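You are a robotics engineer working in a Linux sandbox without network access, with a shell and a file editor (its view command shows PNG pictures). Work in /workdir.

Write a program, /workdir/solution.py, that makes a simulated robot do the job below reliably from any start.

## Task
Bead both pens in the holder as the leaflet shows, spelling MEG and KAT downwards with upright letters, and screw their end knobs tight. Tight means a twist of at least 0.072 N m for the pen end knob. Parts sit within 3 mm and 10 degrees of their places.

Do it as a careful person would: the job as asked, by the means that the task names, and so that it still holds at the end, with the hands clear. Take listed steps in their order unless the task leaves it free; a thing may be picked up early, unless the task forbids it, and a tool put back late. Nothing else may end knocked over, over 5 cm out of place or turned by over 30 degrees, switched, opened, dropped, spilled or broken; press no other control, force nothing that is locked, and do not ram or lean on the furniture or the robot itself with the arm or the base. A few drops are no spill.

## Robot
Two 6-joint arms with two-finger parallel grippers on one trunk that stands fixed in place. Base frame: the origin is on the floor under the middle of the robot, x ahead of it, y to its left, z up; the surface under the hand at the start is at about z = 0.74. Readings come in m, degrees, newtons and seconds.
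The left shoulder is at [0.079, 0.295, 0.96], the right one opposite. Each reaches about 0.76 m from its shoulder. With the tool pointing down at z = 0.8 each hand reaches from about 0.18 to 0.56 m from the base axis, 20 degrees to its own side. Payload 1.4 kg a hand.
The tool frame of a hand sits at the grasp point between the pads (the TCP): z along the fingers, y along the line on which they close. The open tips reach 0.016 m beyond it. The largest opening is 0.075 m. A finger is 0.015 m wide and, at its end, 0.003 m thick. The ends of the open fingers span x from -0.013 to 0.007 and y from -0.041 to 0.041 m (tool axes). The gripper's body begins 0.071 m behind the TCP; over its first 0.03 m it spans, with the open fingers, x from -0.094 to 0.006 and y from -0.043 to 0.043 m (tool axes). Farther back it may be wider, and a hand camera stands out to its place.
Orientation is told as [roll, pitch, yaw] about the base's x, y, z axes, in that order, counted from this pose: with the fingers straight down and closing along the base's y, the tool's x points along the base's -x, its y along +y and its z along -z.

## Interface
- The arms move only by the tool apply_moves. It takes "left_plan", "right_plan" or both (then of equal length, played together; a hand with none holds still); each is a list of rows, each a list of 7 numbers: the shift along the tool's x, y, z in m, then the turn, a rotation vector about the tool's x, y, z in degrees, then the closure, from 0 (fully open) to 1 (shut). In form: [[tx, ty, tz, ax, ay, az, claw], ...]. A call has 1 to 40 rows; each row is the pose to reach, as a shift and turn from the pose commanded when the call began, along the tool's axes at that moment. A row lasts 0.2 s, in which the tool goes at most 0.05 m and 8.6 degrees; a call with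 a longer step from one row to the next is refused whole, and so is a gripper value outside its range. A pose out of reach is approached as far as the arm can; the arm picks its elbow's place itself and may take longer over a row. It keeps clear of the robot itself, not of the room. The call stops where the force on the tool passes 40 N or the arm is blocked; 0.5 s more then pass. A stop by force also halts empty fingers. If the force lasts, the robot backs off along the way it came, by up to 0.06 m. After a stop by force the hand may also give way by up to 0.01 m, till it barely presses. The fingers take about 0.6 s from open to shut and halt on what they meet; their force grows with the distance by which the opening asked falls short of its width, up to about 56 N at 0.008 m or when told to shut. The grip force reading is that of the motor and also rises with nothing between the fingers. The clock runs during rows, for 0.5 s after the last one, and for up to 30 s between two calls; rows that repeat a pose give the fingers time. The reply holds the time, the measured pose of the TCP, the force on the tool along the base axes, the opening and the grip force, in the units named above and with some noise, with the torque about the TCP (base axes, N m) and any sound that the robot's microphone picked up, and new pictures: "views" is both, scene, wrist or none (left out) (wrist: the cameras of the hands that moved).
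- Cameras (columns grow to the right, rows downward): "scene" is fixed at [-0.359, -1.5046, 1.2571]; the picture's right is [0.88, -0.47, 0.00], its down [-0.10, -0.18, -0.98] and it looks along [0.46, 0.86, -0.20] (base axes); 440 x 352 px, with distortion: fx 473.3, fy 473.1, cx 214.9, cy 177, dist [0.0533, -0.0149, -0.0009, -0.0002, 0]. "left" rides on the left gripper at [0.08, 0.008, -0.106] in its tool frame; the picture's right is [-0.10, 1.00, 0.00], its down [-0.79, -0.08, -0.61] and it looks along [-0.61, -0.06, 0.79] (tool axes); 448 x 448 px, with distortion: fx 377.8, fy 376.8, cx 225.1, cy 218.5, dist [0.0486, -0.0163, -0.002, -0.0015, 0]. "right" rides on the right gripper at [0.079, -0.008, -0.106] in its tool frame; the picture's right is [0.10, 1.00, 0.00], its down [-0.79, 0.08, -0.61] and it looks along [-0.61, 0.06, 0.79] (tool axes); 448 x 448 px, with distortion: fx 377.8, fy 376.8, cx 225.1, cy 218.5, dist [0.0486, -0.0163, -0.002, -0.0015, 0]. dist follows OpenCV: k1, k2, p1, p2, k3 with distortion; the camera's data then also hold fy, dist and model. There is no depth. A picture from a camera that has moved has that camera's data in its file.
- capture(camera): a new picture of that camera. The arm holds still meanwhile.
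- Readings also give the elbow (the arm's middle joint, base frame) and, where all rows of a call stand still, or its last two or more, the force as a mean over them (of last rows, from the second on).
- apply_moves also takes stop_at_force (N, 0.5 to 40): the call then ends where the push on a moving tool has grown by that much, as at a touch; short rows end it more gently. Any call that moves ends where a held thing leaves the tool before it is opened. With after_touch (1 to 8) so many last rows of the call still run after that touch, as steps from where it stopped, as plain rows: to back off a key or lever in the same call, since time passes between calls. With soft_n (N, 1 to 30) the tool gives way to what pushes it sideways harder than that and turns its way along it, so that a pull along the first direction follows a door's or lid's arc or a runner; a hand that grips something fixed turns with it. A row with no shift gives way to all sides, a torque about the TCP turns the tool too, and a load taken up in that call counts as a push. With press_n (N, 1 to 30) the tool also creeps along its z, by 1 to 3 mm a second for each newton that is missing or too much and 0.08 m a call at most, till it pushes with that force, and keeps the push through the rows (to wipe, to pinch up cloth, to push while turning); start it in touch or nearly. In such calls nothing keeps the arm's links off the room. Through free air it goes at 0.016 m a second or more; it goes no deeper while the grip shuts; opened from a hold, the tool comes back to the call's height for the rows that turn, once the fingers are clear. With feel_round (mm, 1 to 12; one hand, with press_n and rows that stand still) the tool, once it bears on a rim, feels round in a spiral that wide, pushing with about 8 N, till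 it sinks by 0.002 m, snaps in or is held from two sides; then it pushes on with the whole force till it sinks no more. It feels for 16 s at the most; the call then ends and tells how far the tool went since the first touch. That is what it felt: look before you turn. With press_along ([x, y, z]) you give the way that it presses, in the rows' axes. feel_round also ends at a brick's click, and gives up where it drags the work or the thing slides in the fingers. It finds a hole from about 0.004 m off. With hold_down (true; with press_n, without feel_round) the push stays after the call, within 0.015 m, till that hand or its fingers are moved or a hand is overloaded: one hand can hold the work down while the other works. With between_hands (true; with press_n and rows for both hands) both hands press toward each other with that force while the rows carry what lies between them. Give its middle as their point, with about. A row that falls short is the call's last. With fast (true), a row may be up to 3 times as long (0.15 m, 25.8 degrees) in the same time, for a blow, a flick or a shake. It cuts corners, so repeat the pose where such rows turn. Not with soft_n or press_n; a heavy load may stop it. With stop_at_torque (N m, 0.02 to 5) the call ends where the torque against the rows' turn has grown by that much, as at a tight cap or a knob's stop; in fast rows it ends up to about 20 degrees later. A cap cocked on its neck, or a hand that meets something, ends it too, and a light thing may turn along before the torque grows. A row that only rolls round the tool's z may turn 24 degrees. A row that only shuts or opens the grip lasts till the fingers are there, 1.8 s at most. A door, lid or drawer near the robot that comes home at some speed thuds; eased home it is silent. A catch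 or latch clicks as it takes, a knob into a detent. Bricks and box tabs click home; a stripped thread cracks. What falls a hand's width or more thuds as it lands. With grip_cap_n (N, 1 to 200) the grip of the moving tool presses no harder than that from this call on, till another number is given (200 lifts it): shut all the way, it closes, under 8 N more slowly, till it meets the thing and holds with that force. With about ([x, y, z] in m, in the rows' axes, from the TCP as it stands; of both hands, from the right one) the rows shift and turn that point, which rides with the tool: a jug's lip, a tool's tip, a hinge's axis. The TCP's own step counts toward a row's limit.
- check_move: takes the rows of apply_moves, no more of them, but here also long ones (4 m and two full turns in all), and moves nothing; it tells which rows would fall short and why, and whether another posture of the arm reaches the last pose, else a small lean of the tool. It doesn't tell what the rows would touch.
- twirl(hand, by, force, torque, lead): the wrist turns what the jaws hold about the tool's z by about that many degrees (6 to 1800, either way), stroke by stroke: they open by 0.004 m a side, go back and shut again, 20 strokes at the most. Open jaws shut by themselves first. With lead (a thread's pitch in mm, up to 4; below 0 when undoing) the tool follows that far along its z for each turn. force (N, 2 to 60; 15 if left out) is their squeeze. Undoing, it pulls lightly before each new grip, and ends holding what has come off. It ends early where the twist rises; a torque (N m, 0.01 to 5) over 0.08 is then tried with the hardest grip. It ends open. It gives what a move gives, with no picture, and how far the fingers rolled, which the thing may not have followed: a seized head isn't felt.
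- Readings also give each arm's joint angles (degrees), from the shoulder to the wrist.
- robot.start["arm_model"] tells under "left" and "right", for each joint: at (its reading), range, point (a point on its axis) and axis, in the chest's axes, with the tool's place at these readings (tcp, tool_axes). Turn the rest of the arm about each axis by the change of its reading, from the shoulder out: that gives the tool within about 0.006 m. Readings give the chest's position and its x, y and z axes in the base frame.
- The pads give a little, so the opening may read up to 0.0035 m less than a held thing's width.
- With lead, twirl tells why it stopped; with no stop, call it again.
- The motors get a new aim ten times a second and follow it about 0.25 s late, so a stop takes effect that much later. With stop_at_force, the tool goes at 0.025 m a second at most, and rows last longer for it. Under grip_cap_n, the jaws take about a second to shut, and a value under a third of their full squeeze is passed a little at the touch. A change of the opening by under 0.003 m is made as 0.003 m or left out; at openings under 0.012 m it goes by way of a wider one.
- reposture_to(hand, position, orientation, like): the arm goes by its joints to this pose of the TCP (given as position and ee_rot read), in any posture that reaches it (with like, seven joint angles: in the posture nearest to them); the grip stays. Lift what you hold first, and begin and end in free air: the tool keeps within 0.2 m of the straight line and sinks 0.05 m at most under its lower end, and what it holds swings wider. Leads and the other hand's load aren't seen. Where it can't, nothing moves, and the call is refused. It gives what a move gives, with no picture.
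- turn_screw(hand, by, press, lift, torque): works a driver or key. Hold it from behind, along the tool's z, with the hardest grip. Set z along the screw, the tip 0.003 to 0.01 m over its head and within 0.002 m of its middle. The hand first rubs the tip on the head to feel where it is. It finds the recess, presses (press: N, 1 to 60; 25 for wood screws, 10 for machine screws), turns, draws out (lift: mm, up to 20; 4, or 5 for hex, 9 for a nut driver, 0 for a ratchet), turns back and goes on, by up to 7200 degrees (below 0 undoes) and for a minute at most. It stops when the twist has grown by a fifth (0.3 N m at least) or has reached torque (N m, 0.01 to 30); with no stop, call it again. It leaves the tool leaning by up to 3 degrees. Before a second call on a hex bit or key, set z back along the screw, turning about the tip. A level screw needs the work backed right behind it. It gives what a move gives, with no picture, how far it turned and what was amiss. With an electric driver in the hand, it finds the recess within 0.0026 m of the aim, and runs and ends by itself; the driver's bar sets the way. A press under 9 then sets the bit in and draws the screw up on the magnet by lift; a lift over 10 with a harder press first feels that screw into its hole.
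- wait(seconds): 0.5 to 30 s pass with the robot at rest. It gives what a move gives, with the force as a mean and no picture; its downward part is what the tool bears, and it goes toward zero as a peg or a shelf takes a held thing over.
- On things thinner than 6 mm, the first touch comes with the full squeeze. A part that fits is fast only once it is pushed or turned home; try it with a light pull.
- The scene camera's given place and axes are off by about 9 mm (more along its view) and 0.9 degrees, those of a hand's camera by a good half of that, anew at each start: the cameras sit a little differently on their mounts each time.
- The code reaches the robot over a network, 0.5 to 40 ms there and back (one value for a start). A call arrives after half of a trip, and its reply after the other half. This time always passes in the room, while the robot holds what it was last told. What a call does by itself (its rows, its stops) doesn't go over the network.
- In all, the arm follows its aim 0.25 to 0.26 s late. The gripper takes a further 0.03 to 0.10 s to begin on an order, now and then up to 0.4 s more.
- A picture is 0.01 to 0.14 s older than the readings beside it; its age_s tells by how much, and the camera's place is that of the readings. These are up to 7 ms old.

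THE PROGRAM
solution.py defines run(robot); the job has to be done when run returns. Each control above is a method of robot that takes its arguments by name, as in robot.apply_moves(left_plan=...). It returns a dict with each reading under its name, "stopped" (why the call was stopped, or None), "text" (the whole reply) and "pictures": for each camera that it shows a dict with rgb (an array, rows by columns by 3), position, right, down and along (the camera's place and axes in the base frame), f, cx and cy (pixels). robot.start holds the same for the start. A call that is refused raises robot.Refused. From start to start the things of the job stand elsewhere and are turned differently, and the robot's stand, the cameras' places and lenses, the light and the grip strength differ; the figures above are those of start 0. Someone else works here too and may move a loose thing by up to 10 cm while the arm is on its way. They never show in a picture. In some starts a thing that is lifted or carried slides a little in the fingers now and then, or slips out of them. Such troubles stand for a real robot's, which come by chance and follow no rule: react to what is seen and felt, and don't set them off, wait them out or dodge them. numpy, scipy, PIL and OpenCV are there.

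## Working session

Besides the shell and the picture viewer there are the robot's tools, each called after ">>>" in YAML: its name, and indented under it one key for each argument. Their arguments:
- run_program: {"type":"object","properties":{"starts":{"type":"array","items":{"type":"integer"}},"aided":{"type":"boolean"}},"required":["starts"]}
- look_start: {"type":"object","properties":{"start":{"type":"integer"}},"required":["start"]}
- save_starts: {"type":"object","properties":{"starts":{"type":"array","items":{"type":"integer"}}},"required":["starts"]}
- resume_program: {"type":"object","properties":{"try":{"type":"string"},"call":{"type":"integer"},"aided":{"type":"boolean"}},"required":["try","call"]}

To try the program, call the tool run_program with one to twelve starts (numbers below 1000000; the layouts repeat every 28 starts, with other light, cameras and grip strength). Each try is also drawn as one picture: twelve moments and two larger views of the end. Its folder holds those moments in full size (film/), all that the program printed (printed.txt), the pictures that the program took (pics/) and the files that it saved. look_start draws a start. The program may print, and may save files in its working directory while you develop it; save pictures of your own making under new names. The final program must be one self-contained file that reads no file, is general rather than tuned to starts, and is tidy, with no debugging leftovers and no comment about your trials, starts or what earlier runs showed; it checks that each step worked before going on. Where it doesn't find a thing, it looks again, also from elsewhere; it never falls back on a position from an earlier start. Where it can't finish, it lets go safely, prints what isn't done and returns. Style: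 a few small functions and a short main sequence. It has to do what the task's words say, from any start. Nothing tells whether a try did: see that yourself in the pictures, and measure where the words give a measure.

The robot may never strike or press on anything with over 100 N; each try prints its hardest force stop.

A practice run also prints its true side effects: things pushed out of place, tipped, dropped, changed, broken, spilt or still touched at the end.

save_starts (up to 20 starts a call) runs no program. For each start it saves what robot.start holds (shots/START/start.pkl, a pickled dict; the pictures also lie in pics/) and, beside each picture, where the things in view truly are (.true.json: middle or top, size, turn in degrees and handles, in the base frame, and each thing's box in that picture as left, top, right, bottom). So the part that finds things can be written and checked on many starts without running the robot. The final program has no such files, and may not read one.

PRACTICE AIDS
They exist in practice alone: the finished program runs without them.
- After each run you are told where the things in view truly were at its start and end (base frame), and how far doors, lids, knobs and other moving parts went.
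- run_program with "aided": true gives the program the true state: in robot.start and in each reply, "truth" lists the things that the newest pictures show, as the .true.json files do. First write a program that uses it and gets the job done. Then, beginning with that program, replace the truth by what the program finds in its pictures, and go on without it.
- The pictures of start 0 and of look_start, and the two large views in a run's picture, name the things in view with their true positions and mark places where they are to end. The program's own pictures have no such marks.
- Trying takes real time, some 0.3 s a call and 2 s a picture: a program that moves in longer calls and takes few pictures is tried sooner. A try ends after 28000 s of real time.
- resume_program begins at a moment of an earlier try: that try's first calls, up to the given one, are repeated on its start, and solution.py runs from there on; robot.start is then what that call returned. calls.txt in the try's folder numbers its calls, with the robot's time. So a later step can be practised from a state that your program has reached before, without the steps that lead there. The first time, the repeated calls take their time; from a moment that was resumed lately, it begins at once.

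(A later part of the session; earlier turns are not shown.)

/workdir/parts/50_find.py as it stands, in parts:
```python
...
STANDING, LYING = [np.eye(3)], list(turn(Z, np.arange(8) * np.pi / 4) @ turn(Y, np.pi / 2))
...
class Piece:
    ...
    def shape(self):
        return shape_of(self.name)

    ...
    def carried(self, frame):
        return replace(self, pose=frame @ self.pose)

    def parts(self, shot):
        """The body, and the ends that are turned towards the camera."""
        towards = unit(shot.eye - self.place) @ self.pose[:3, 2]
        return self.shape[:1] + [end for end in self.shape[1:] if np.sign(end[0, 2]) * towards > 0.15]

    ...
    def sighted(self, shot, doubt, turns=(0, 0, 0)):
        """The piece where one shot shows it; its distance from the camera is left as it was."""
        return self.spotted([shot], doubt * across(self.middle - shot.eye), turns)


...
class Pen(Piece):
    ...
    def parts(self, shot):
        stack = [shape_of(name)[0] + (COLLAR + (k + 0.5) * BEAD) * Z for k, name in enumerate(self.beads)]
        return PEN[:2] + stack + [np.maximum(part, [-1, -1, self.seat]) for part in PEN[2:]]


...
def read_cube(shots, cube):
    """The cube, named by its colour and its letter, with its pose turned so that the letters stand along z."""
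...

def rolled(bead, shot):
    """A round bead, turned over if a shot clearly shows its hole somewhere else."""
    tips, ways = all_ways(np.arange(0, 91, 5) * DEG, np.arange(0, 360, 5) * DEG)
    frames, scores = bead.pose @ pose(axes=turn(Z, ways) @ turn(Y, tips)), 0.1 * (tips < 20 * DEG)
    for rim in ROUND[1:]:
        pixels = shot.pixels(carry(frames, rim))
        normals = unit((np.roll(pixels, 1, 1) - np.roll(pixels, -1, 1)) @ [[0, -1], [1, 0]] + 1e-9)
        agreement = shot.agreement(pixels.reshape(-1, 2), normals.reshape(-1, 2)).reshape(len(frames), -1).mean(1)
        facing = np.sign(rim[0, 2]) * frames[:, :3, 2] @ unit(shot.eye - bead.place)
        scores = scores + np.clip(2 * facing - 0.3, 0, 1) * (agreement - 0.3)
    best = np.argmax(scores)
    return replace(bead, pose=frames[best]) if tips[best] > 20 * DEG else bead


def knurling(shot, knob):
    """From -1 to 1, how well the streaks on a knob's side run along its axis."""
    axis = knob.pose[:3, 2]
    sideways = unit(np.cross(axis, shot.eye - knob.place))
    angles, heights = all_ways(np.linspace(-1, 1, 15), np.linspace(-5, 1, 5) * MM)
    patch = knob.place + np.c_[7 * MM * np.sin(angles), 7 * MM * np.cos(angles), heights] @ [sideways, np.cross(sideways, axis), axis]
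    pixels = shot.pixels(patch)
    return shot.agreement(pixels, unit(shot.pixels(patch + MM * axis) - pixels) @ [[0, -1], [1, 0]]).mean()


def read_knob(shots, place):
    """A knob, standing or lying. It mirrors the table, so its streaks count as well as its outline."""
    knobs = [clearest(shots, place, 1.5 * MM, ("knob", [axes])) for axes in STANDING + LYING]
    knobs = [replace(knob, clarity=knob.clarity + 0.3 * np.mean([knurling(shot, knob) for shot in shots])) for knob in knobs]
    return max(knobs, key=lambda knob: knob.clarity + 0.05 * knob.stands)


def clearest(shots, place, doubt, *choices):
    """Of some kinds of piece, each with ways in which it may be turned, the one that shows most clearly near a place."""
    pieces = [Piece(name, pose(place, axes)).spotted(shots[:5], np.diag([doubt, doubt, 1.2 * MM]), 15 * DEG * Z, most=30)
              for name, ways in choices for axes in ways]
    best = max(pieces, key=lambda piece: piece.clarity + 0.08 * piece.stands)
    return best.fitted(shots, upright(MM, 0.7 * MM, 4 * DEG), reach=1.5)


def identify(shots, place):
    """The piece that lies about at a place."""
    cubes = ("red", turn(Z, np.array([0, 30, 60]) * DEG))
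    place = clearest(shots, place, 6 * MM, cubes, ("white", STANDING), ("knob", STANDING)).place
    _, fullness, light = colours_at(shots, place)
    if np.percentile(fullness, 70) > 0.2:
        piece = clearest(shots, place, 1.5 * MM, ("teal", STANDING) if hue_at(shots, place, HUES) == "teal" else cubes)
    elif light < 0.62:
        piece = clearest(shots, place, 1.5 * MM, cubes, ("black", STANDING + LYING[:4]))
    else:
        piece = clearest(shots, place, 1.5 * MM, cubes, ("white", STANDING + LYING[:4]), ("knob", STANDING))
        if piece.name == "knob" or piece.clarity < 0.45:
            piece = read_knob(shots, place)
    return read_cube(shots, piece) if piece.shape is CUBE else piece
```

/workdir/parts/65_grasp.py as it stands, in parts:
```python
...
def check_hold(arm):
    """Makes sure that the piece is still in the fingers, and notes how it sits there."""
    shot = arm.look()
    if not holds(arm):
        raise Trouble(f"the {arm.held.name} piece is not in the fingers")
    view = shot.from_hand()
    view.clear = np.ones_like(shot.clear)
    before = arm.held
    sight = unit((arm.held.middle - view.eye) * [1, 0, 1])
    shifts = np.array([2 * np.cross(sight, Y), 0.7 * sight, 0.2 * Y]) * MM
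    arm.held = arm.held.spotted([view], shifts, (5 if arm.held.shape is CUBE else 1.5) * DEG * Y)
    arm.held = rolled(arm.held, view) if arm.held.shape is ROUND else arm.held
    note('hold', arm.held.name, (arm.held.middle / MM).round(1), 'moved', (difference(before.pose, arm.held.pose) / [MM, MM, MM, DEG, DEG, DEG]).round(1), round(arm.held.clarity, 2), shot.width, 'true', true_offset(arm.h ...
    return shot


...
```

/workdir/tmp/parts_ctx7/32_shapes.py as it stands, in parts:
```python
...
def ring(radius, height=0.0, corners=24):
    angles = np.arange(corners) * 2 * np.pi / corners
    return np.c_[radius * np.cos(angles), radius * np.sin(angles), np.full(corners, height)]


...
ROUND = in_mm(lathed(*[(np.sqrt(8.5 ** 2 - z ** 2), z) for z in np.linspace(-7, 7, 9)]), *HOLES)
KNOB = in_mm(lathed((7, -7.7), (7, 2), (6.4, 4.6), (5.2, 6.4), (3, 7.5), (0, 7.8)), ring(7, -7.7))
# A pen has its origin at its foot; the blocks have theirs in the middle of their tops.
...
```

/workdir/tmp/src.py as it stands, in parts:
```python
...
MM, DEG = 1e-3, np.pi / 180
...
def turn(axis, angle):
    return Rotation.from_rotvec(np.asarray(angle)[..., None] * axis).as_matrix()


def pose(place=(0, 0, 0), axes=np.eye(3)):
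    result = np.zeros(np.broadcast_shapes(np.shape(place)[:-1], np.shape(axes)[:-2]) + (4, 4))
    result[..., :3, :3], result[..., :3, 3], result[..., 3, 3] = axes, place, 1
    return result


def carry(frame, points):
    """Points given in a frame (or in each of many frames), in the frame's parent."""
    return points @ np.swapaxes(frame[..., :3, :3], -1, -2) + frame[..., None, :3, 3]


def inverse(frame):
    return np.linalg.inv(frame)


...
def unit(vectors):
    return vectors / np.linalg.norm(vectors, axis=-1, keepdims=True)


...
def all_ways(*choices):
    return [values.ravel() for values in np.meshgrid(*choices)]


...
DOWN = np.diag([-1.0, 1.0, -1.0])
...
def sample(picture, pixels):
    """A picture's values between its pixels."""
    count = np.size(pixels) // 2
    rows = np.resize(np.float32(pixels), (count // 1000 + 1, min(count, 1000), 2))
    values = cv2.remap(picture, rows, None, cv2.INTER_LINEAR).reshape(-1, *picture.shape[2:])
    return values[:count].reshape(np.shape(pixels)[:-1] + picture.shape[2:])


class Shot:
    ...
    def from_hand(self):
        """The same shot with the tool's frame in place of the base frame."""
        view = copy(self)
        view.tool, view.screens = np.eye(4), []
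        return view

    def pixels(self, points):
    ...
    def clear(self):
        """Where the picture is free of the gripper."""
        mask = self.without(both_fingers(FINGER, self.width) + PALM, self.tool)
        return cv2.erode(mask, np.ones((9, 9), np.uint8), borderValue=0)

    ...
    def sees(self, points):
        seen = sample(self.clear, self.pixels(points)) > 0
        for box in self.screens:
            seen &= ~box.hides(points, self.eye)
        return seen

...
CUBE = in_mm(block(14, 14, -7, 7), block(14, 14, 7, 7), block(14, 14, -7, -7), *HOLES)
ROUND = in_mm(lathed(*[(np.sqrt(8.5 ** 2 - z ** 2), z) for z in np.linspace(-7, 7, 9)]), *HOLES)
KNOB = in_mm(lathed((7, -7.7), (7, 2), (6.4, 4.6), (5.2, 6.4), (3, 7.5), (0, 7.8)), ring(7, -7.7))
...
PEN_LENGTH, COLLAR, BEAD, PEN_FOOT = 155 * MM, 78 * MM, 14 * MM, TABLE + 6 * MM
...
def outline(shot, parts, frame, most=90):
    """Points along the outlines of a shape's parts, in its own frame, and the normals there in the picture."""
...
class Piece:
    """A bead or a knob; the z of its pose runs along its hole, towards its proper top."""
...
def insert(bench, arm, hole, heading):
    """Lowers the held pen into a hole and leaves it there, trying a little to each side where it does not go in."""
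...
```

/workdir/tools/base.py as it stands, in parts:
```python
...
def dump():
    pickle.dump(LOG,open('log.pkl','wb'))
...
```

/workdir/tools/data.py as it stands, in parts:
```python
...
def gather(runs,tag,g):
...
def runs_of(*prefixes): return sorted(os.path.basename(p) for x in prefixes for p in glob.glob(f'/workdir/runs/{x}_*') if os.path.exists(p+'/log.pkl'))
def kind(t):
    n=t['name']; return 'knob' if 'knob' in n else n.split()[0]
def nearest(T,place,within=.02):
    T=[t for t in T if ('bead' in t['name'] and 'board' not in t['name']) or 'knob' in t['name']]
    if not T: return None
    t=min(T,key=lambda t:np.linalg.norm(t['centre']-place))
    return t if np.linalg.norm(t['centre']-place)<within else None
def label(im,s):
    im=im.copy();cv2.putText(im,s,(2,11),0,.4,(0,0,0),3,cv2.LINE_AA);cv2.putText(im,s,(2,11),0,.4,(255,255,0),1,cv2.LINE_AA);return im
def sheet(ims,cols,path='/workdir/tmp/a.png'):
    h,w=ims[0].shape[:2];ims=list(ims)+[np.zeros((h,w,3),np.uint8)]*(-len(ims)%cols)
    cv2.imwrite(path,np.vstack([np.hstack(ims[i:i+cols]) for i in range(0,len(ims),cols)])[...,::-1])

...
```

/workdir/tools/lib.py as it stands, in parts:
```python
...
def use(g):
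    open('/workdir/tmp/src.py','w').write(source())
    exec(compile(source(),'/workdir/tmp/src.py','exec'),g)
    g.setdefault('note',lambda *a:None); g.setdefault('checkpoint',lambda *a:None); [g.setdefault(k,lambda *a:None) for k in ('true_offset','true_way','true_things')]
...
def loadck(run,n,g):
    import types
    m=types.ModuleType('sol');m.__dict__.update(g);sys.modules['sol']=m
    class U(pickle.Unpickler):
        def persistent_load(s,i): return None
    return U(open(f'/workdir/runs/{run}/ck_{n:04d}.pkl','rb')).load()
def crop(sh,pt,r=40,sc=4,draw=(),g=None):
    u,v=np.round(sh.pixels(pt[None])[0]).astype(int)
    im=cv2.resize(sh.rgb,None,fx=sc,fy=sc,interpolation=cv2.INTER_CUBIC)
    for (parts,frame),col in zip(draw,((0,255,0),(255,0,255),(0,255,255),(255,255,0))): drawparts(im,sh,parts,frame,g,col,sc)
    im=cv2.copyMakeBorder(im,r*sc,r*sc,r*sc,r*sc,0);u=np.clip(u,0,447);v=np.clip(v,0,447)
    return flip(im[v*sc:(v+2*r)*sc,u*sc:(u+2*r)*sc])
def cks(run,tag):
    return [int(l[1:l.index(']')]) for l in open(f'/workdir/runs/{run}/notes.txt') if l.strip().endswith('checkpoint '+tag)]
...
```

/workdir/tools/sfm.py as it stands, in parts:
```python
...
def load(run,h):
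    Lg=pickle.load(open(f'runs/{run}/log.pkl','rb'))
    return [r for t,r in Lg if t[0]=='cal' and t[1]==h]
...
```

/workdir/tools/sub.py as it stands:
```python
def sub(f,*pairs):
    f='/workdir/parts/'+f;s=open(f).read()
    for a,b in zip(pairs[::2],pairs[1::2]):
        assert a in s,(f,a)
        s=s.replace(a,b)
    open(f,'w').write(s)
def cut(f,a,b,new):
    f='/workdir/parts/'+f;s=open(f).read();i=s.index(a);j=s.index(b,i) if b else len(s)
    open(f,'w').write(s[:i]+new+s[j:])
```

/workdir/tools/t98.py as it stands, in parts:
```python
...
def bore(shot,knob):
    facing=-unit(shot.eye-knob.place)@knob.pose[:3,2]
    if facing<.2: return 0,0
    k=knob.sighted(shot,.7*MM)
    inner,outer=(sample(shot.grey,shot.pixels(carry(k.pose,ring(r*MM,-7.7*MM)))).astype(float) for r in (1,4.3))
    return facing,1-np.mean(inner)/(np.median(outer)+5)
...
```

```bash
cd /workdir && cat > tools/ed.py <<'E'
from sub import *
sub('32_shapes.py','(0, 7.8)), ring(7, -7.7))','(0, 7.8)), ring(6.2, -7.7), ring(2.2, -7.7))')
cut('50_find.py','def read_knob(','def clearest(','''def bore(shot, knob):
    """How much darker than the face round it a knob's hole shows, or 0 where that face is turned away."""
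    facing = unit(knob.place - shot.eye) @ knob.pose[:3, 2]
    if facing < 0.2:
        return 0.0
    frame = knob.sighted(shot, 0.7 * MM).pose
    hole, face = (sample(shot.grey, shot.pixels(carry(frame, ring(radius, -7.7) * MM))) for radius in (1, 4.3))
    return facing * (0.7 - np.mean(hole) / (np.median(face) + 5))


def read_knob(shots, place):
    """A knob, whichever way up. It mirrors the table, so its streaks and its hole count as well as its outline."""
    knobs = [clearest(shots, place, 1.5 * MM, ("knob", [axes])) for axes in STANDING + LYING + [DOWN]]
    for knob in knobs:
        knob.clarity += np.mean([0.3 * knurling(shot, knob) + 0.9 * bore(shot, knob) for shot in shots])
    return max(knobs, key=lambda knob: knob.clarity + 0.07 * knob.stands)


''')
sub('50_find.py','''        piece = clearest(shots, place, 1.5 * MM, cubes, ("white", STANDING + LYING[:4]), ("knob", STANDING))
        if piece.name == "knob" or piece.clarity < 0.45:
            piece = read_knob(shots, place)
''','''        piece = clearest(shots, place, 1.5 * MM, cubes, ("white", STANDING + LYING[:4]))
        if piece.clarity < 0.62 and (knob := read_knob(shots, place)).clarity > 2 * piece.clarity - 0.36:
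            piece = knob
''')
E
(cd tools && python3 ed.py); cat > tools/t97.py <<'E'
import sys,time; sys.path.insert(0,'/workdir/tools')
from data import *
use(globals())
D=gather(runs_of('028'),'close',globals());ims=[]
for run,c,(shots,piece,seen),T in D:
    if isinstance(piece,Pen): continue
    t=nearest(T,seen.place,.02)
    if t and kind(t)=='black' and (t['tilt']>20 or c<135):
        ims+=[label(crop(s,seen.place,28,3,[(seen.parts(s)[1:],seen.sighted(s,MM).pose)] if len(sys.argv)>1 else [],globals()),f"{run[-3:]}:{c} {t['tilt']:.0f} up{seen.pose[2,2]:.0f} {seen.clarity:.2f}") for s in shots]
ims=[np.uint8(255*(i/255)**.6) for i in ims]
print(len(ims));sheet(ims,9)
E
python3 tools/t97.py 1
```

```text
39
```

View /workdir/tmp/a.png

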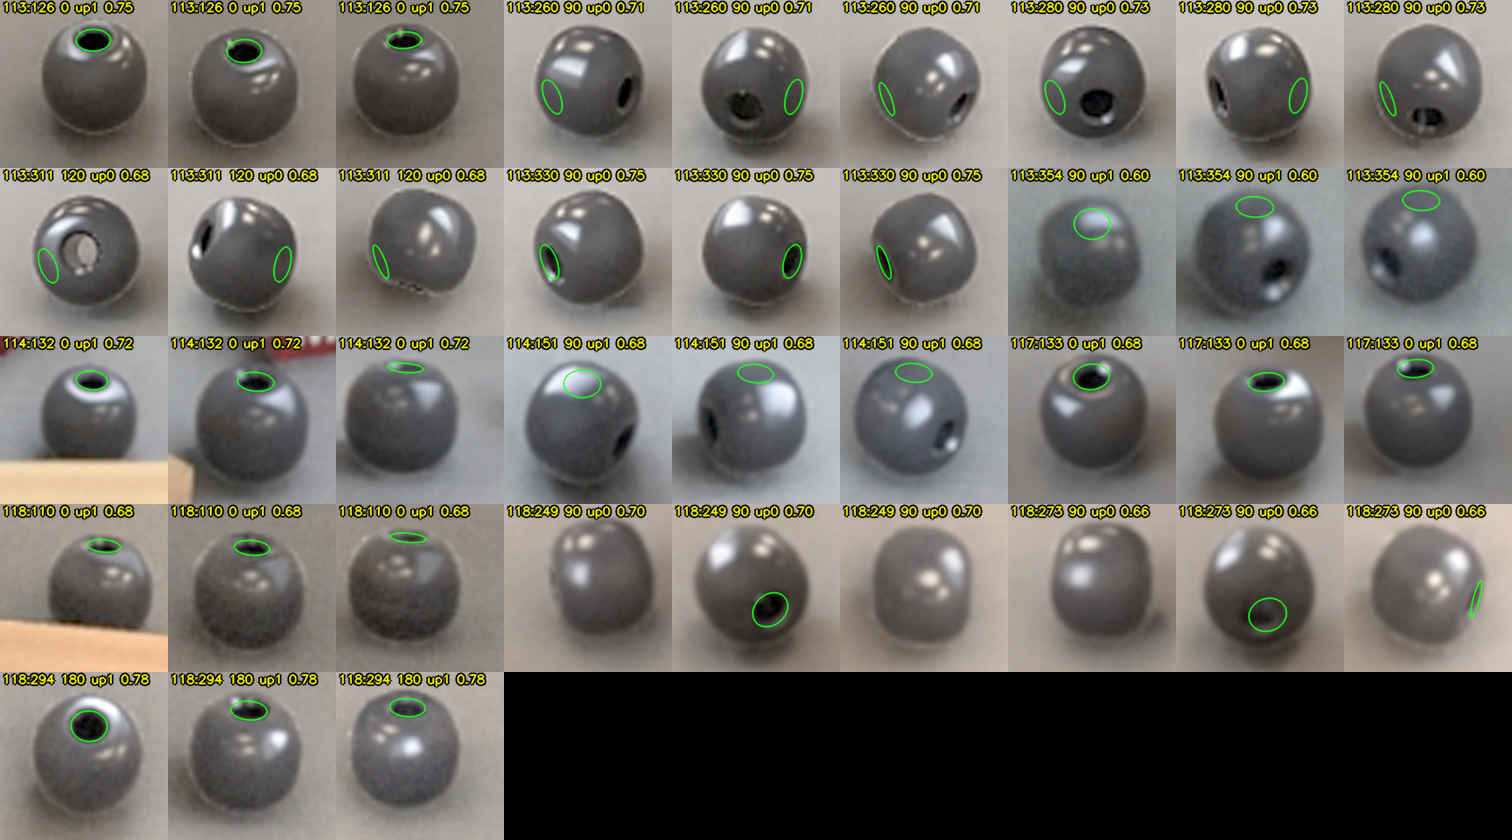

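```bash
cd /workdir && cat > tools/t101.py <<'E'
"""hole search for round beads on close views"""
import sys,time; sys.path.insert(0,'/workdir/tools')
from data import *
use(globals())
tips, ways = all_ways(np.arange(0, 91, 5) * DEG, np.arange(0, 360, 5) * DEG)
TURNS=pose(axes=turn(Z, ways) @ turn(Y, tips))
def scores(bead,shots):
    S=0
    for shot in shots:
        frames=bead.sighted(shot,.7*MM).pose@TURNS
        for rim in ROUND[1:]:
            pixels = shot.pixels(carry(frames, rim))
            normals = unit((np.roll(pixels, 1, 1) - np.roll(pixels, -1, 1)) @ [[0, -1], [1, 0]] + 1e-9)
            agreement = shot.agreement(pixels.reshape(-1, 2), normals.reshape(-1, 2)).reshape(len(frames), -1).mean(1)
            facing = np.sign(rim[0, 2]) * frames[:, :3, 2] @ unit(shot.eye - bead.place)
            S = S + np.clip(2 * facing - 0.3, 0, 1) * (agreement - 0.3)
    return S
done=set();ims=[];st=[]
for run in runs_of(*sys.argv[1:]):
  for run,c,(shots,piece,seen),T in gather([run],'close',globals()):
    if isinstance(piece,Pen): continue
    t=nearest(T,seen.place,.025)
    if not t or kind(t) not in ('white','black'): continue
    key=(run,kind(t),tuple(np.round(t['centre'],2)),round(t['tilt']/45),round(t['yaw']/20))
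    if key in done: continue
    done.add(key)
    b=clearest(shots,seen.place,1.5*MM,(kind(t),STANDING));S=scores(b,shots)
    up,side=S[tips<20*DEG].max(),S[tips>=20*DEG].max();k=np.argmax(S+.1*(tips<20*DEG))
    lying=20<t['tilt']<160
    line=f"{run[-3:]}:{c} {kind(t)} {t['tilt']:.0f} c{b.clarity:.2f} up {up:.2f} side {side:.2f} tip {tips[k]/DEG:.0f}"
    if lying or side>up-.1: print(line)
    else: st.append(up-side)
    if lying or side>up:
        q=replace(b,pose=b.pose@TURNS[k])
        ims+=[label(crop(s,q.place,28,3,[(q.parts(s)[1:],q.sighted(s,MM).pose)],globals()),f"{run[-3:]}:{c} {t['tilt']:.0f}") for s in shots]
print(len(st),np.sort(st)[:10].round(2))
sheet([np.uint8(255*(i/255)**.7) for i in ims],9)
E
timeout 570 python3 tools/t101.py 028 027 026
```

```text
t47:143 black 0 c0.67 up 0.13 side 0.32 tip 45
t66:154 white 0 c0.15 up 0.00 side 0.02 tip 15
t67:162 black 0 c0.68 up -0.03 side 0.02 tip 5
t67:632 black 0 c0.69 up -0.19 side -0.02 tip 40
t79:158 black 0 c0.41 up 0.09 side 0.03 tip 5
t79:273 black 90 c0.61 up -0.18 side 0.43 tip 55
113:260 black 90 c0.63 up -0.18 side 0.47 tip 35
113:280 black 90 c0.63 up -0.15 side 0.45 tip 30
113:311 black 120 c0.61 up -0.32 side 0.48 tip 30
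113:330 black 90 c0.61 up -0.16 side 0.55 tip 35
113:354 black 90 c0.60 up 0.05 side 0.30 tip 55
113:470 white 90 c0.57 up -0.23 side 0.68 tip 85
114:151 black 90 c0.68 up 0.36 side 0.42 tip 15
117:133 black 0 c0.68 up 0.36 side 0.27 tip 0
118:249 black 90 c0.52 up -0.22 side 0.38 tip 40
118:273 black 90 c0.54 up -0.25 side 0.41 tip 50
119:267 white 90 c0.60 up -0.42 side 0.60 tip 85
125:374 white 90 c0.65 up -0.34 side 0.78 tip 90
61 [0.25 0.25 0.31 0.32 0.34 0.38 0.38 0.43 0.43 0.45]
```

View /workdir/tmp/a.png

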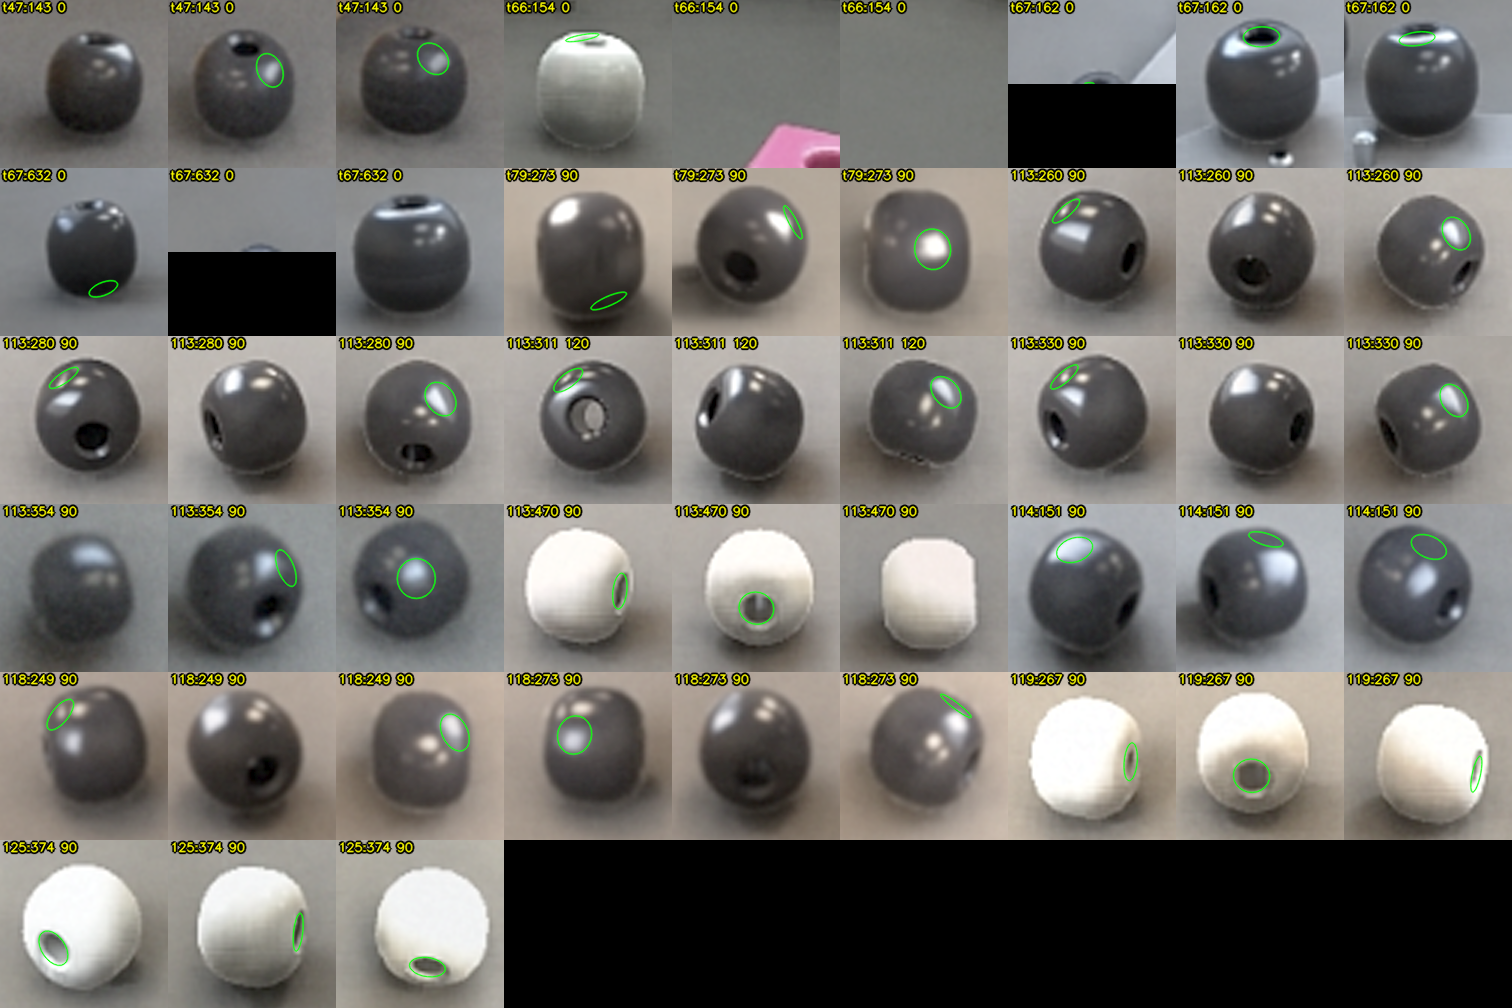

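```bash
cd /workdir && cat > tools/t101.py <<'E'
"""hole search for round beads on close views and in the hand"""
import sys,time; sys.path.insert(0,'/workdir/tools')
from data import *
use(globals())
tips, ways = all_ways(np.arange(0, 91, 5) * DEG, np.arange(0, 360, 5) * DEG)
TURNS=pose(axes=turn(Z, ways) @ turn(Y, tips))
def darkness(shot,frames,end):
    hole, face = (sample(shot.grey, shot.pixels(carry(frames, ring(radius, end, 12) * MM))) for radius in (1.7, 4))
    facing = np.sign(end) * frames[..., :3, 2] @ unit(shot.eye - frames[0, :3, 3])
    contrast = 1 - np.percentile(hole, 60, axis=-1) / (np.percentile(face, 30, axis=-1) + 3)
    return np.clip(3 * facing - 0.5, 0, 1) * (np.clip(contrast, 0, 0.6) - 0.15)
def scores(bead,shots,doubt=.7):
    return sum(darkness(shot,frames,end) for shot in shots for frames in [bead.sighted(shot,doubt*MM).pose@TURNS if doubt else bead.pose@TURNS] for end in (7,-7))
if not os.path.exists('/workdir/tmp/r101.pkl'):
  D=[];done=set()
  for run in runs_of('028','027','026'):
    for run,c,(shots,piece,seen),T in gather([run],'close',globals()):
        if isinstance(piece,Pen): continue
        t=nearest(T,seen.place,.025)
        if not t or kind(t) not in ('white','black'): continue
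        key=(run,kind(t),tuple(np.round(t['centre'],2)),round(t['tilt']/45),round(t['yaw']/20))
        if key in done: continue
        done.add(key);b=clearest(shots,seen.place,1.5*MM,(kind(t),STANDING));D.append((run,c,b.name,b.pose,t['tilt']))
  pickle.dump(D,open('/workdir/tmp/r101.pkl','wb'))
ims=[];st=[]
for run,c,name,frame,tilt in pickle.load(open('/workdir/tmp/r101.pkl','rb')):
    shots=loadck(run,c,globals())[0];b=Piece(name,frame);S=scores(b,shots)
    up,side=S[tips<20*DEG].max(),S[tips>=20*DEG].max();k=np.argmax(S+.1*(tips<20*DEG))
    lying=20<tilt<160
    if lying or side>up-.1: print(f"{run[-3:]}:{c} {name} {tilt:.0f} up {up:.2f} side {side:.2f} tip {tips[k]/DEG:.0f}")
    else: st.append(up-side)
    if lying or side>up:
        q=replace(b,pose=b.pose@TURNS[k])
        ims+=[label(crop(s,q.place,28,3,[(q.parts(s)[1:],q.sighted(s,MM).pose)],globals()),f"{run[-3:]}:{c} {tilt:.0f}") for s in shots]
print(len(st),np.sort(st)[:10].round(2))
sheet([np.uint8(255*(i/255)**.7) for i in ims],9)
E
timeout 570 python3 tools/t101.py; cat tools/t85.py
```

```text
t66:154 white 0 up 0.00 side 0.00 tip 15
t79:158 black 0 up 0.25 side 1.25 tip 70
t79:273 black 90 up -0.19 side 0.45 tip 85
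t81:123 white 0 up 0.26 side 0.42 tip 55
t94:539 white 0 up 0.00 side 0.00 tip 15
113:260 black 90 up -0.26 side 1.09 tip 90
113:280 black 90 up -0.14 side 1.08 tip 90
113:311 black 120 up -0.23 side 0.30 tip 50
113:330 black 90 up -0.24 side 1.06 tip 90
113:354 black 90 up -0.13 side 0.90 tip 85
113:470 white 90 up -0.28 side 0.51 tip 85
114:151 black 90 up -0.17 side 0.98 tip 90
118:122 white 0 up 0.01 side -0.04 tip 0
118:249 black 90 up -0.16 side 0.45 tip 80
118:273 black 90 up -0.17 side 0.17 tip 85
119:267 white 90 up -0.30 side 0.25 tip 90
125:374 white 90 up -0.31 side 0.57 tip 90
62 [0.13 0.17 0.17 0.19 0.23 0.23 0.25 0.26 0.29 0.32]
import sys,time; sys.path.insert(0,'/workdir/tools')
from data import *
use(globals())
tips,ways=all_ways(np.arange(0,91,5)*DEG,np.arange(0,360,5)*DEG)
ROLLS=turn(Z,ways)@turn(Y,tips)
def scores_of(bead,shots):
    axes,scores=bead.pose[:3,:3]@ROLLS,0
    for shot in shots:
        place=bead.sighted(shot,MM).place
        for rim in ROUND[1:]:
            points=carry(pose(place,axes),rim)
            pixels=shot.pixels(points)
            normals=unit((np.roll(pixels,1,1)-np.roll(pixels,-1,1))@[[0,-1],[1,0]]+1e-9)
            ag=(shot.agreement(pixels.reshape(-1,2),normals.reshape(-1,2)).reshape(len(axes),-1)-.3)*shot.sees(points)
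            facing=np.sign(rim[0,2])*axes[:,:,2]@unit(shot.eye-place)
            scores=scores+np.clip(facing/.5-.3,0,1)*ag.mean(1)
    return scores
out=[];ims=[]
mode=sys.argv[1]
for run in runs_of(*sys.argv[2:]):
    last=-99
    for c in cks(run,mode):
        try: d=loadck(run,c,globals())
        except Exception: continue
        if mode=='sighted':
            shots,bead,pen=d
            if bead.shape is not ROUND or c-last<12: continue
            last=c
            v=shots[0].from_hand();v.clear=np.ones_like(shots[0].clear);bead=bead.carried(inverse(shots[0].tool));shots=[v]
        else:
            shots,_,bead=d
            if bead is None or isinstance(bead,Pen) or bead.shape is not ROUND or bead.clarity<.35: continue
            bead=replace(bead,pose=pose(bead.place))
        s=scores_of(bead,shots);near=s[tips<16*DEG].max();k=np.argmax(np.where(tips>24*DEG,s,-9))
        print(run[-2:],c,bead.name,'near %.2f far %.2f'%(near,s[k]),round(tips[k]/DEG),'!!' if s[k]>near-.1 else '',flush=True)
        if s[k]>near-.1:
            q=replace(bead,pose=bead.pose@pose(axes=ROLLS[k]))
            ims+=[label(crop(x,q.place,30,3,[(q.parts(x)[1:],q.pose)],globals()),f'{run[-2:]}:{c}') for x in shots]
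if ims: sheet(ims,9)
```

View /workdir/tmp/a.png

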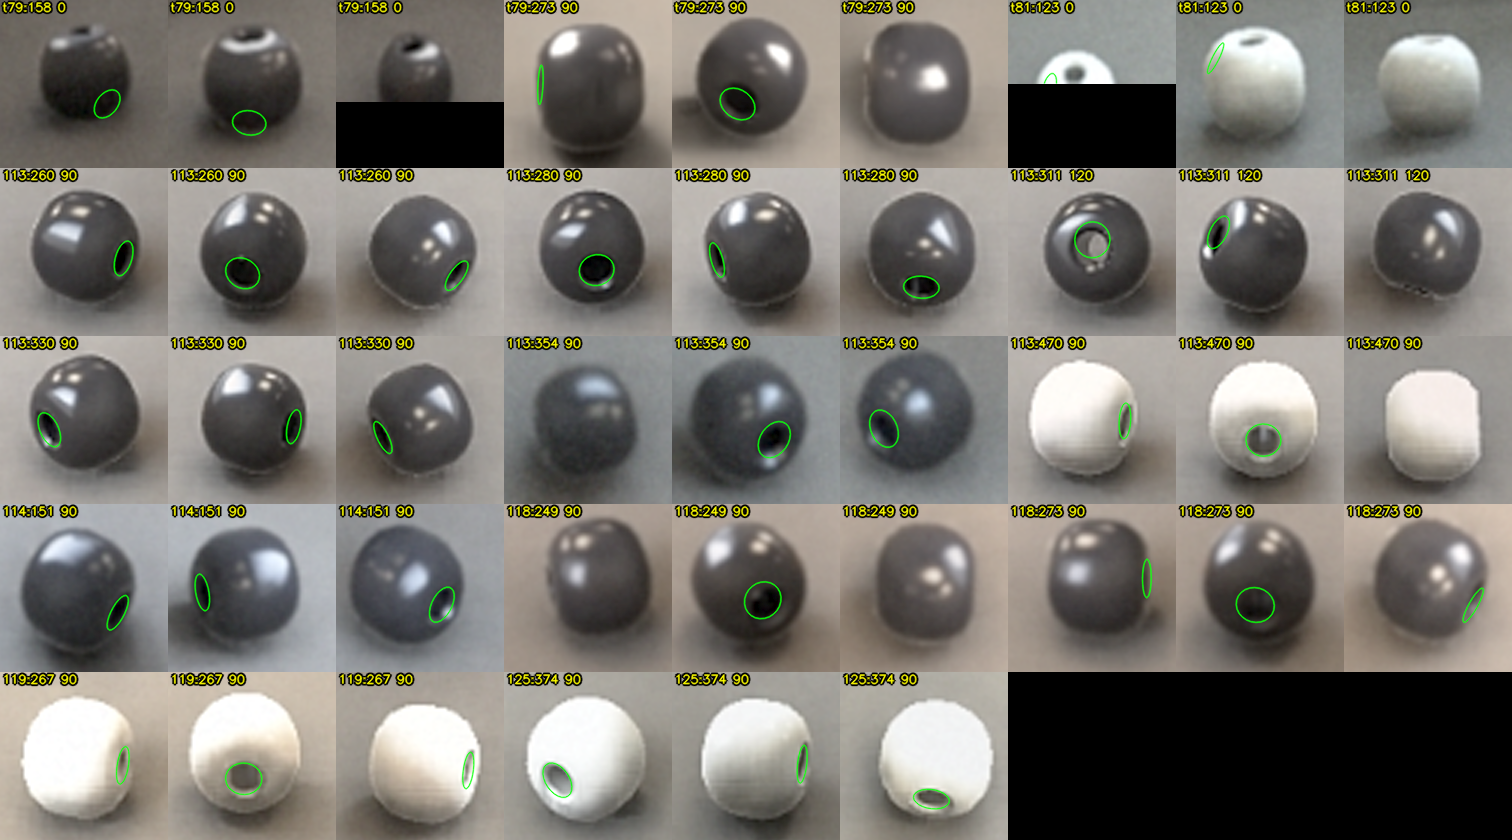

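```bash
cd /workdir && cat > tools/ed.py <<'E'
from sub import *
cut('50_find.py','def rolled(','def knurling(','''def hole_darkness(shot, frames, end):
    """For each pose of a piece, how plainly a dark hole shows at one of its ends; 0 where that end is not in view."""
    middles = frames[..., :3, 3] + end * frames[..., :3, 2]
    hole, face = (sample(shot.grey, shot.pixels(carry(frames, ring(radius, end, 12)))) for radius in (1.5 * MM, 4 * MM))
    contrast = 1 - (np.percentile(hole, 60, axis=-1) + 3) / (np.percentile(face, 30, axis=-1) + 3)
    facing = np.sign(end) * (frames[..., :3, 2] * unit(shot.eye - middles)).sum(-1) * shot.sees(middles)
    return np.clip(3 * facing - 0.5, 0, 1) * (np.clip(contrast, 0, 0.6) - 0.15)


def rolled(bead, shots):
    """A round bead, turned over if its hole is not where it was thought to be but shows somewhere else."""
    tips, ways = all_ways(np.arange(0, 91, 5) * DEG, np.arange(0, 360, 5) * DEG)
    turns, scores = pose(axes=turn(Z, ways) @ turn(Y, tips)), 0
    for shot in shots:
        frames = bead.sighted(shot, 0.7 * MM).pose @ turns
        scores = scores + hole_darkness(shot, frames, BEAD / 2) + hole_darkness(shot, frames, -BEAD / 2)
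    note('  hole', bead.name, scores[tips < 20 * DEG].max().round(2), scores.max().round(2), round(tips[np.argmax(scores)] / DEG)) if scores[tips < 20 * DEG].max() < .1 else 0
    if scores[tips < 20 * DEG].max() > -0.05 or scores.max() < 0.08:
        return bead
    return replace(bead, pose=bead.pose @ turns[np.argmax(scores)])


''')
cut('50_find.py','def bore(','def read_knob(','')
sub('50_find.py','''        knob.clarity += np.mean([0.3 * knurling(shot, knob) + 0.9 * bore(shot, knob) for shot in shots])
''','''        holes = [hole_darkness(shot, knob.sighted(shot, 0.7 * MM).pose, KNOB[1][0, 2]) for shot in shots]
        knob.clarity += 0.3 * np.mean([knurling(shot, knob) for shot in shots]) + 0.8 * np.mean(holes)
''')
sub('65_grasp.py','rolled(arm.held, view)','rolled(arm.held, [view])')
sub('50_find.py','("black", STANDING + LYING[:4])','("black", STANDING)','("white", STANDING + LYING[:4])','("white", STANDING)',
'''    return read_cube(shots, piece) if piece.shape is CUBE else piece
''','''    return read_cube(shots, piece) if piece.shape is CUBE else piece
''')
E
(cd tools && python3 ed.py); cat > tools/t102.py <<'E'
import sys,time; sys.path.insert(0,'/workdir/tools')
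from data import *
use(globals())
N=[]
def note(*a): N.append(a)
ims=[];n=0
for run in runs_of(*sys.argv[1:]):
    last=-99
    for c in cks(run,'sighted'):
        try: shots,bead,pen=loadck(run,c,globals())
        except Exception: continue
        if bead.shape is not ROUND or c-last<12: continue
        last=c;N.clear();n+=1
        v=shots[0].from_hand();v.clear=np.ones_like(shots[0].clear);bead=bead.carried(inverse(shots[0].tool))
        q=rolled(bead,[v])
        if N:
            print(run[-3:],c,N[0][1:],q is not bead)
            ims.append(label(crop(v,q.place,36,3,[(q.parts(v)[1:],q.pose)],globals()),f'{run[-2:]}:{c} {q is not bead}'))
print(n)
if ims: sheet(ims[:35],7)
E
timeout 570 python3 tools/t102.py 027 026 024
```

```text
t28 261 ('white', np.float64(0.01), np.float64(0.01), 10) False
t29 129 ('white', np.float64(0.02), np.float64(0.07), 50) False
t29 147 ('white', np.float64(0.03), np.float64(0.05), 60) False
t29 167 ('white', np.float64(0.04), np.float64(0.1), 50) False
t29 184 ('white', np.float64(0.04), np.float64(0.07), 50) False
t29 199 ('white', np.float64(0.03), np.float64(0.03), 50) False
t29 217 ('white', np.float64(0.04), np.float64(0.07), 55) False
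t36 157 ('white', np.float64(0.09), np.float64(0.09), 5) False
t57 230 ('black', np.float64(0.06), np.float64(0.45), 50) False
t59 292 ('black', np.float64(0.0), np.float64(0.23), 35) False
t59 307 ('black', np.float64(0.0), np.float64(0.27), 45) False
t81 201 ('white', np.float64(0.0), np.float64(0.25), 45) False
t81 218 ('white', np.float64(0.0), np.float64(0.11), 45) False
t81 233 ('white', np.float64(0.0), np.float64(0.13), 50) False
t81 247 ('white', np.float64(0.0), np.float64(0.16), 50) False
t81 259 ('white', np.float64(0.0), np.float64(0.12), 50) False
76
```

View /workdir/tmp/a.png

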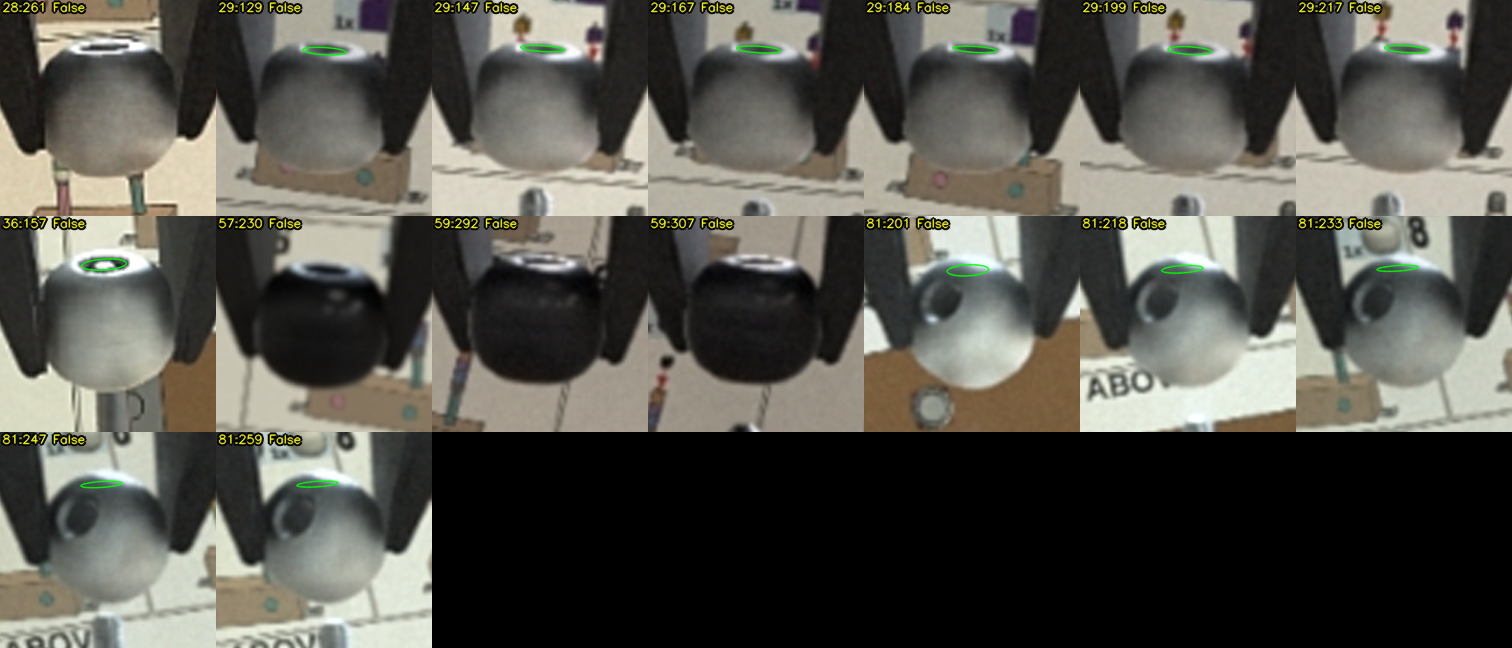

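```bash
cd /workdir && cat > tools/ed.py <<'E'
from sub import *
cut('50_find.py','def hole_darkness(','def knurling(','''def hole_score(shot, frames, rim):
    """For each pose of a piece, how plainly a rim shows with a dark hole in it; 0 where that end is not in view."""
    middles, pixels = carry(frames, rim).mean(-2), shot.pixels(carry(frames, rim))
    normals = unit((np.roll(pixels, 1, -2) - np.roll(pixels, -1, -2)) @ [[0, -1], [1, 0]] + 1e-9)
    edge = shot.agreement(pixels.reshape(-1, 2), normals.reshape(-1, 2)).reshape(pixels.shape[:-1]).mean(-1)
    hole, face = (sample(shot.grey, shot.pixels(carry(frames, rim * [scale, scale, 1]))) for scale in (0.55, 1.6))
    darkness = 1 - (np.percentile(hole, 60, axis=-1) + 3) / (np.percentile(face, 30, axis=-1) + 3)
    facing = np.sign(rim[0, 2]) * (frames[..., :3, 2] * unit(shot.eye - middles)).sum(-1) * shot.sees(middles)
    return np.clip(3 * facing - 0.5, 0, 1) * np.maximum(np.minimum(edge - 0.2, darkness - 0.1), -0.15)


def rolled(bead, shots):
    """A round bead, turned over if the shots clearly show its hole somewhere else."""
    tips, ways = all_ways(np.arange(0, 91, 5) * DEG, np.arange(0, 360, 5) * DEG)
    turns, scores = pose(axes=turn(Z, ways) @ turn(Y, tips)), 0.1 * (tips < 20 * DEG)
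    for shot in shots:
        frames = bead.sighted(shot, 0.7 * MM).pose @ turns
        scores = scores + sum(hole_score(shot, frames, rim) for rim in ROUND[1:])
    best = np.argmax(scores)
    note('  hole', bead.name, scores[tips < 20 * DEG].max().round(2), scores[tips > 20 * DEG].max().round(2), round(tips[best] / DEG)) if scores[tips < 20 * DEG].max() < scores[tips > 20 * DEG].max() + .1 else 0
    return replace(bead, pose=bead.pose @ turns[best]) if tips[best] > 20 * DEG else bead


''')
sub('50_find.py','hole_darkness(shot, knob.sighted(shot, 0.7 * MM).pose, KNOB[1][0, 2])','hole_score(shot, knob.sighted(shot, 0.7 * MM).pose, KNOB[2])')
E
(cd tools && python3 ed.py); cat > tools/t103.py <<'E'
import sys,time; sys.path.insert(0,'/workdir/tools')
from data import *
use(globals())
N=[]
def note(*a): N.append(a)
for run,c,name,frame,tilt in pickle.load(open('/workdir/tmp/r101.pkl','rb')):
    shots=loadck(run,c,globals())[0];b=Piece(name,frame);N.clear();q=rolled(b,shots)
    if N or 20<tilt<160: print(run[-3:],c,tilt,str(N).replace('np.float64',''))
E
(python3 tools/t103.py > tmp/t103.txt &) ; timeout 570 python3 tools/t102.py 027 026 024 | sed 's/np.float64//g'; cat tmp/t103.txt
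```

```text
t28 261 ('white', (0.11), (0.04), 5) False
t57 230 ('black', (0.17), (0.07), 10) False
t59 292 ('black', (0.1), (0.09), 0) False
t59 307 ('black', (0.1), (0.1), 50) True
t81 201 ('white', (0.1), (0.19), 45) True
t81 218 ('white', (0.1), (0.12), 45) True
t81 233 ('white', (0.1), (0.12), 60) True
t81 247 ('white', (0.1), (0.17), 50) True
t81 259 ('white', (0.1), (0.12), 60) True
76
```

```bash
cd /workdir && cat tmp/t103.txt; cat > tools/ed.py <<'E'
from sub import *
sub('50_find.py','np.maximum(np.minimum(edge - 0.2, darkness - 0.1), -0.15)','np.maximum(np.minimum(edge - 0.28, 3 * darkness - 0.1), -0.2)')
E
(cd tools && python3 ed.py); (python3 tools/t103.py > tmp/t103.txt &) ; timeout 570 python3 tools/t102.py 027 026 024 | sed 's/np.float64//g'; sleep 45; cat tmp/t103.txt
```

```text
t79 158 0 [('  hole', 'black', (0.21), (0.11), 5)]
t79 273 90 [('  hole', 'black', (-0.07), (0.38), 85)]
113 260 90 [('  hole', 'black', (-0.13), (0.61), 90)]
113 280 90 [('  hole', 'black', (-0.13), (0.6), 85)]
113 311 120 [('  hole', 'black', (-0.12), (0.06), 60)]
113 330 90 [('  hole', 'black', (-0.07), (0.64), 90)]
113 354 90 [('  hole', 'black', (-0.08), (0.11), 75)]
113 470 90 [('  hole', 'white', (-0.11), (0.54), 80)]
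114 151 90 [('  hole', 'black', (-0.05), (0.47), 90)]
118 249 90 [('  hole', 'black', (-0.14), (0.1), 80)]
118 273 90 [('  hole', 'black', (-0.16), (0.01), 80)]
119 267 90 [('  hole', 'white', (-0.16), (0.37), 85)]
125 374 90 [('  hole', 'white', (-0.17), (0.67), 90)]
t28 261 ('white', (0.13), (0.03), 10) False
t59 292 ('black', (0.1), (0.02), 0) False
t59 307 ('black', (0.1), (0.04), 0) False
t81 201 ('white', (0.1), (0.31), 55) True
t81 218 ('white', (0.1), (0.3), 60) True
t81 233 ('white', (0.1), (0.24), 60) True
t81 247 ('white', (0.1), (0.26), 50) True
t81 259 ('white', (0.1), (0.27), 55) True
76
t79 158 0 [('  hole', 'black', (0.11), (0.04), 5)]
t79 273 90 [('  hole', 'black', (-0.14), (0.3), 85)]
113 260 90 [('  hole', 'black', (-0.22), (0.4), 90)]
113 280 90 [('  hole', 'black', (-0.19), (0.39), 85)]
113 311 120 [('  hole', 'black', (-0.21), (-0.06), 60)]
113 330 90 [('  hole', 'black', (-0.15), (0.47), 90)]
113 354 90 [('  hole', 'black', (-0.15), (-0.0), 45)]
113 470 90 [('  hole', 'white', (-0.16), (0.77), 85)]
114 151 90 [('  hole', 'black', (-0.12), (0.3), 90)]
118 249 90 [('  hole', 'black', (-0.23), (0.02), 80)]
118 273 90 [('  hole', 'black', (-0.25), (-0.05), 85)]
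119 267 90 [('  hole', 'white', (-0.26), (0.64), 85)]
125 374 90 [('  hole', 'white', (-0.26), (0.9), 90)]
```

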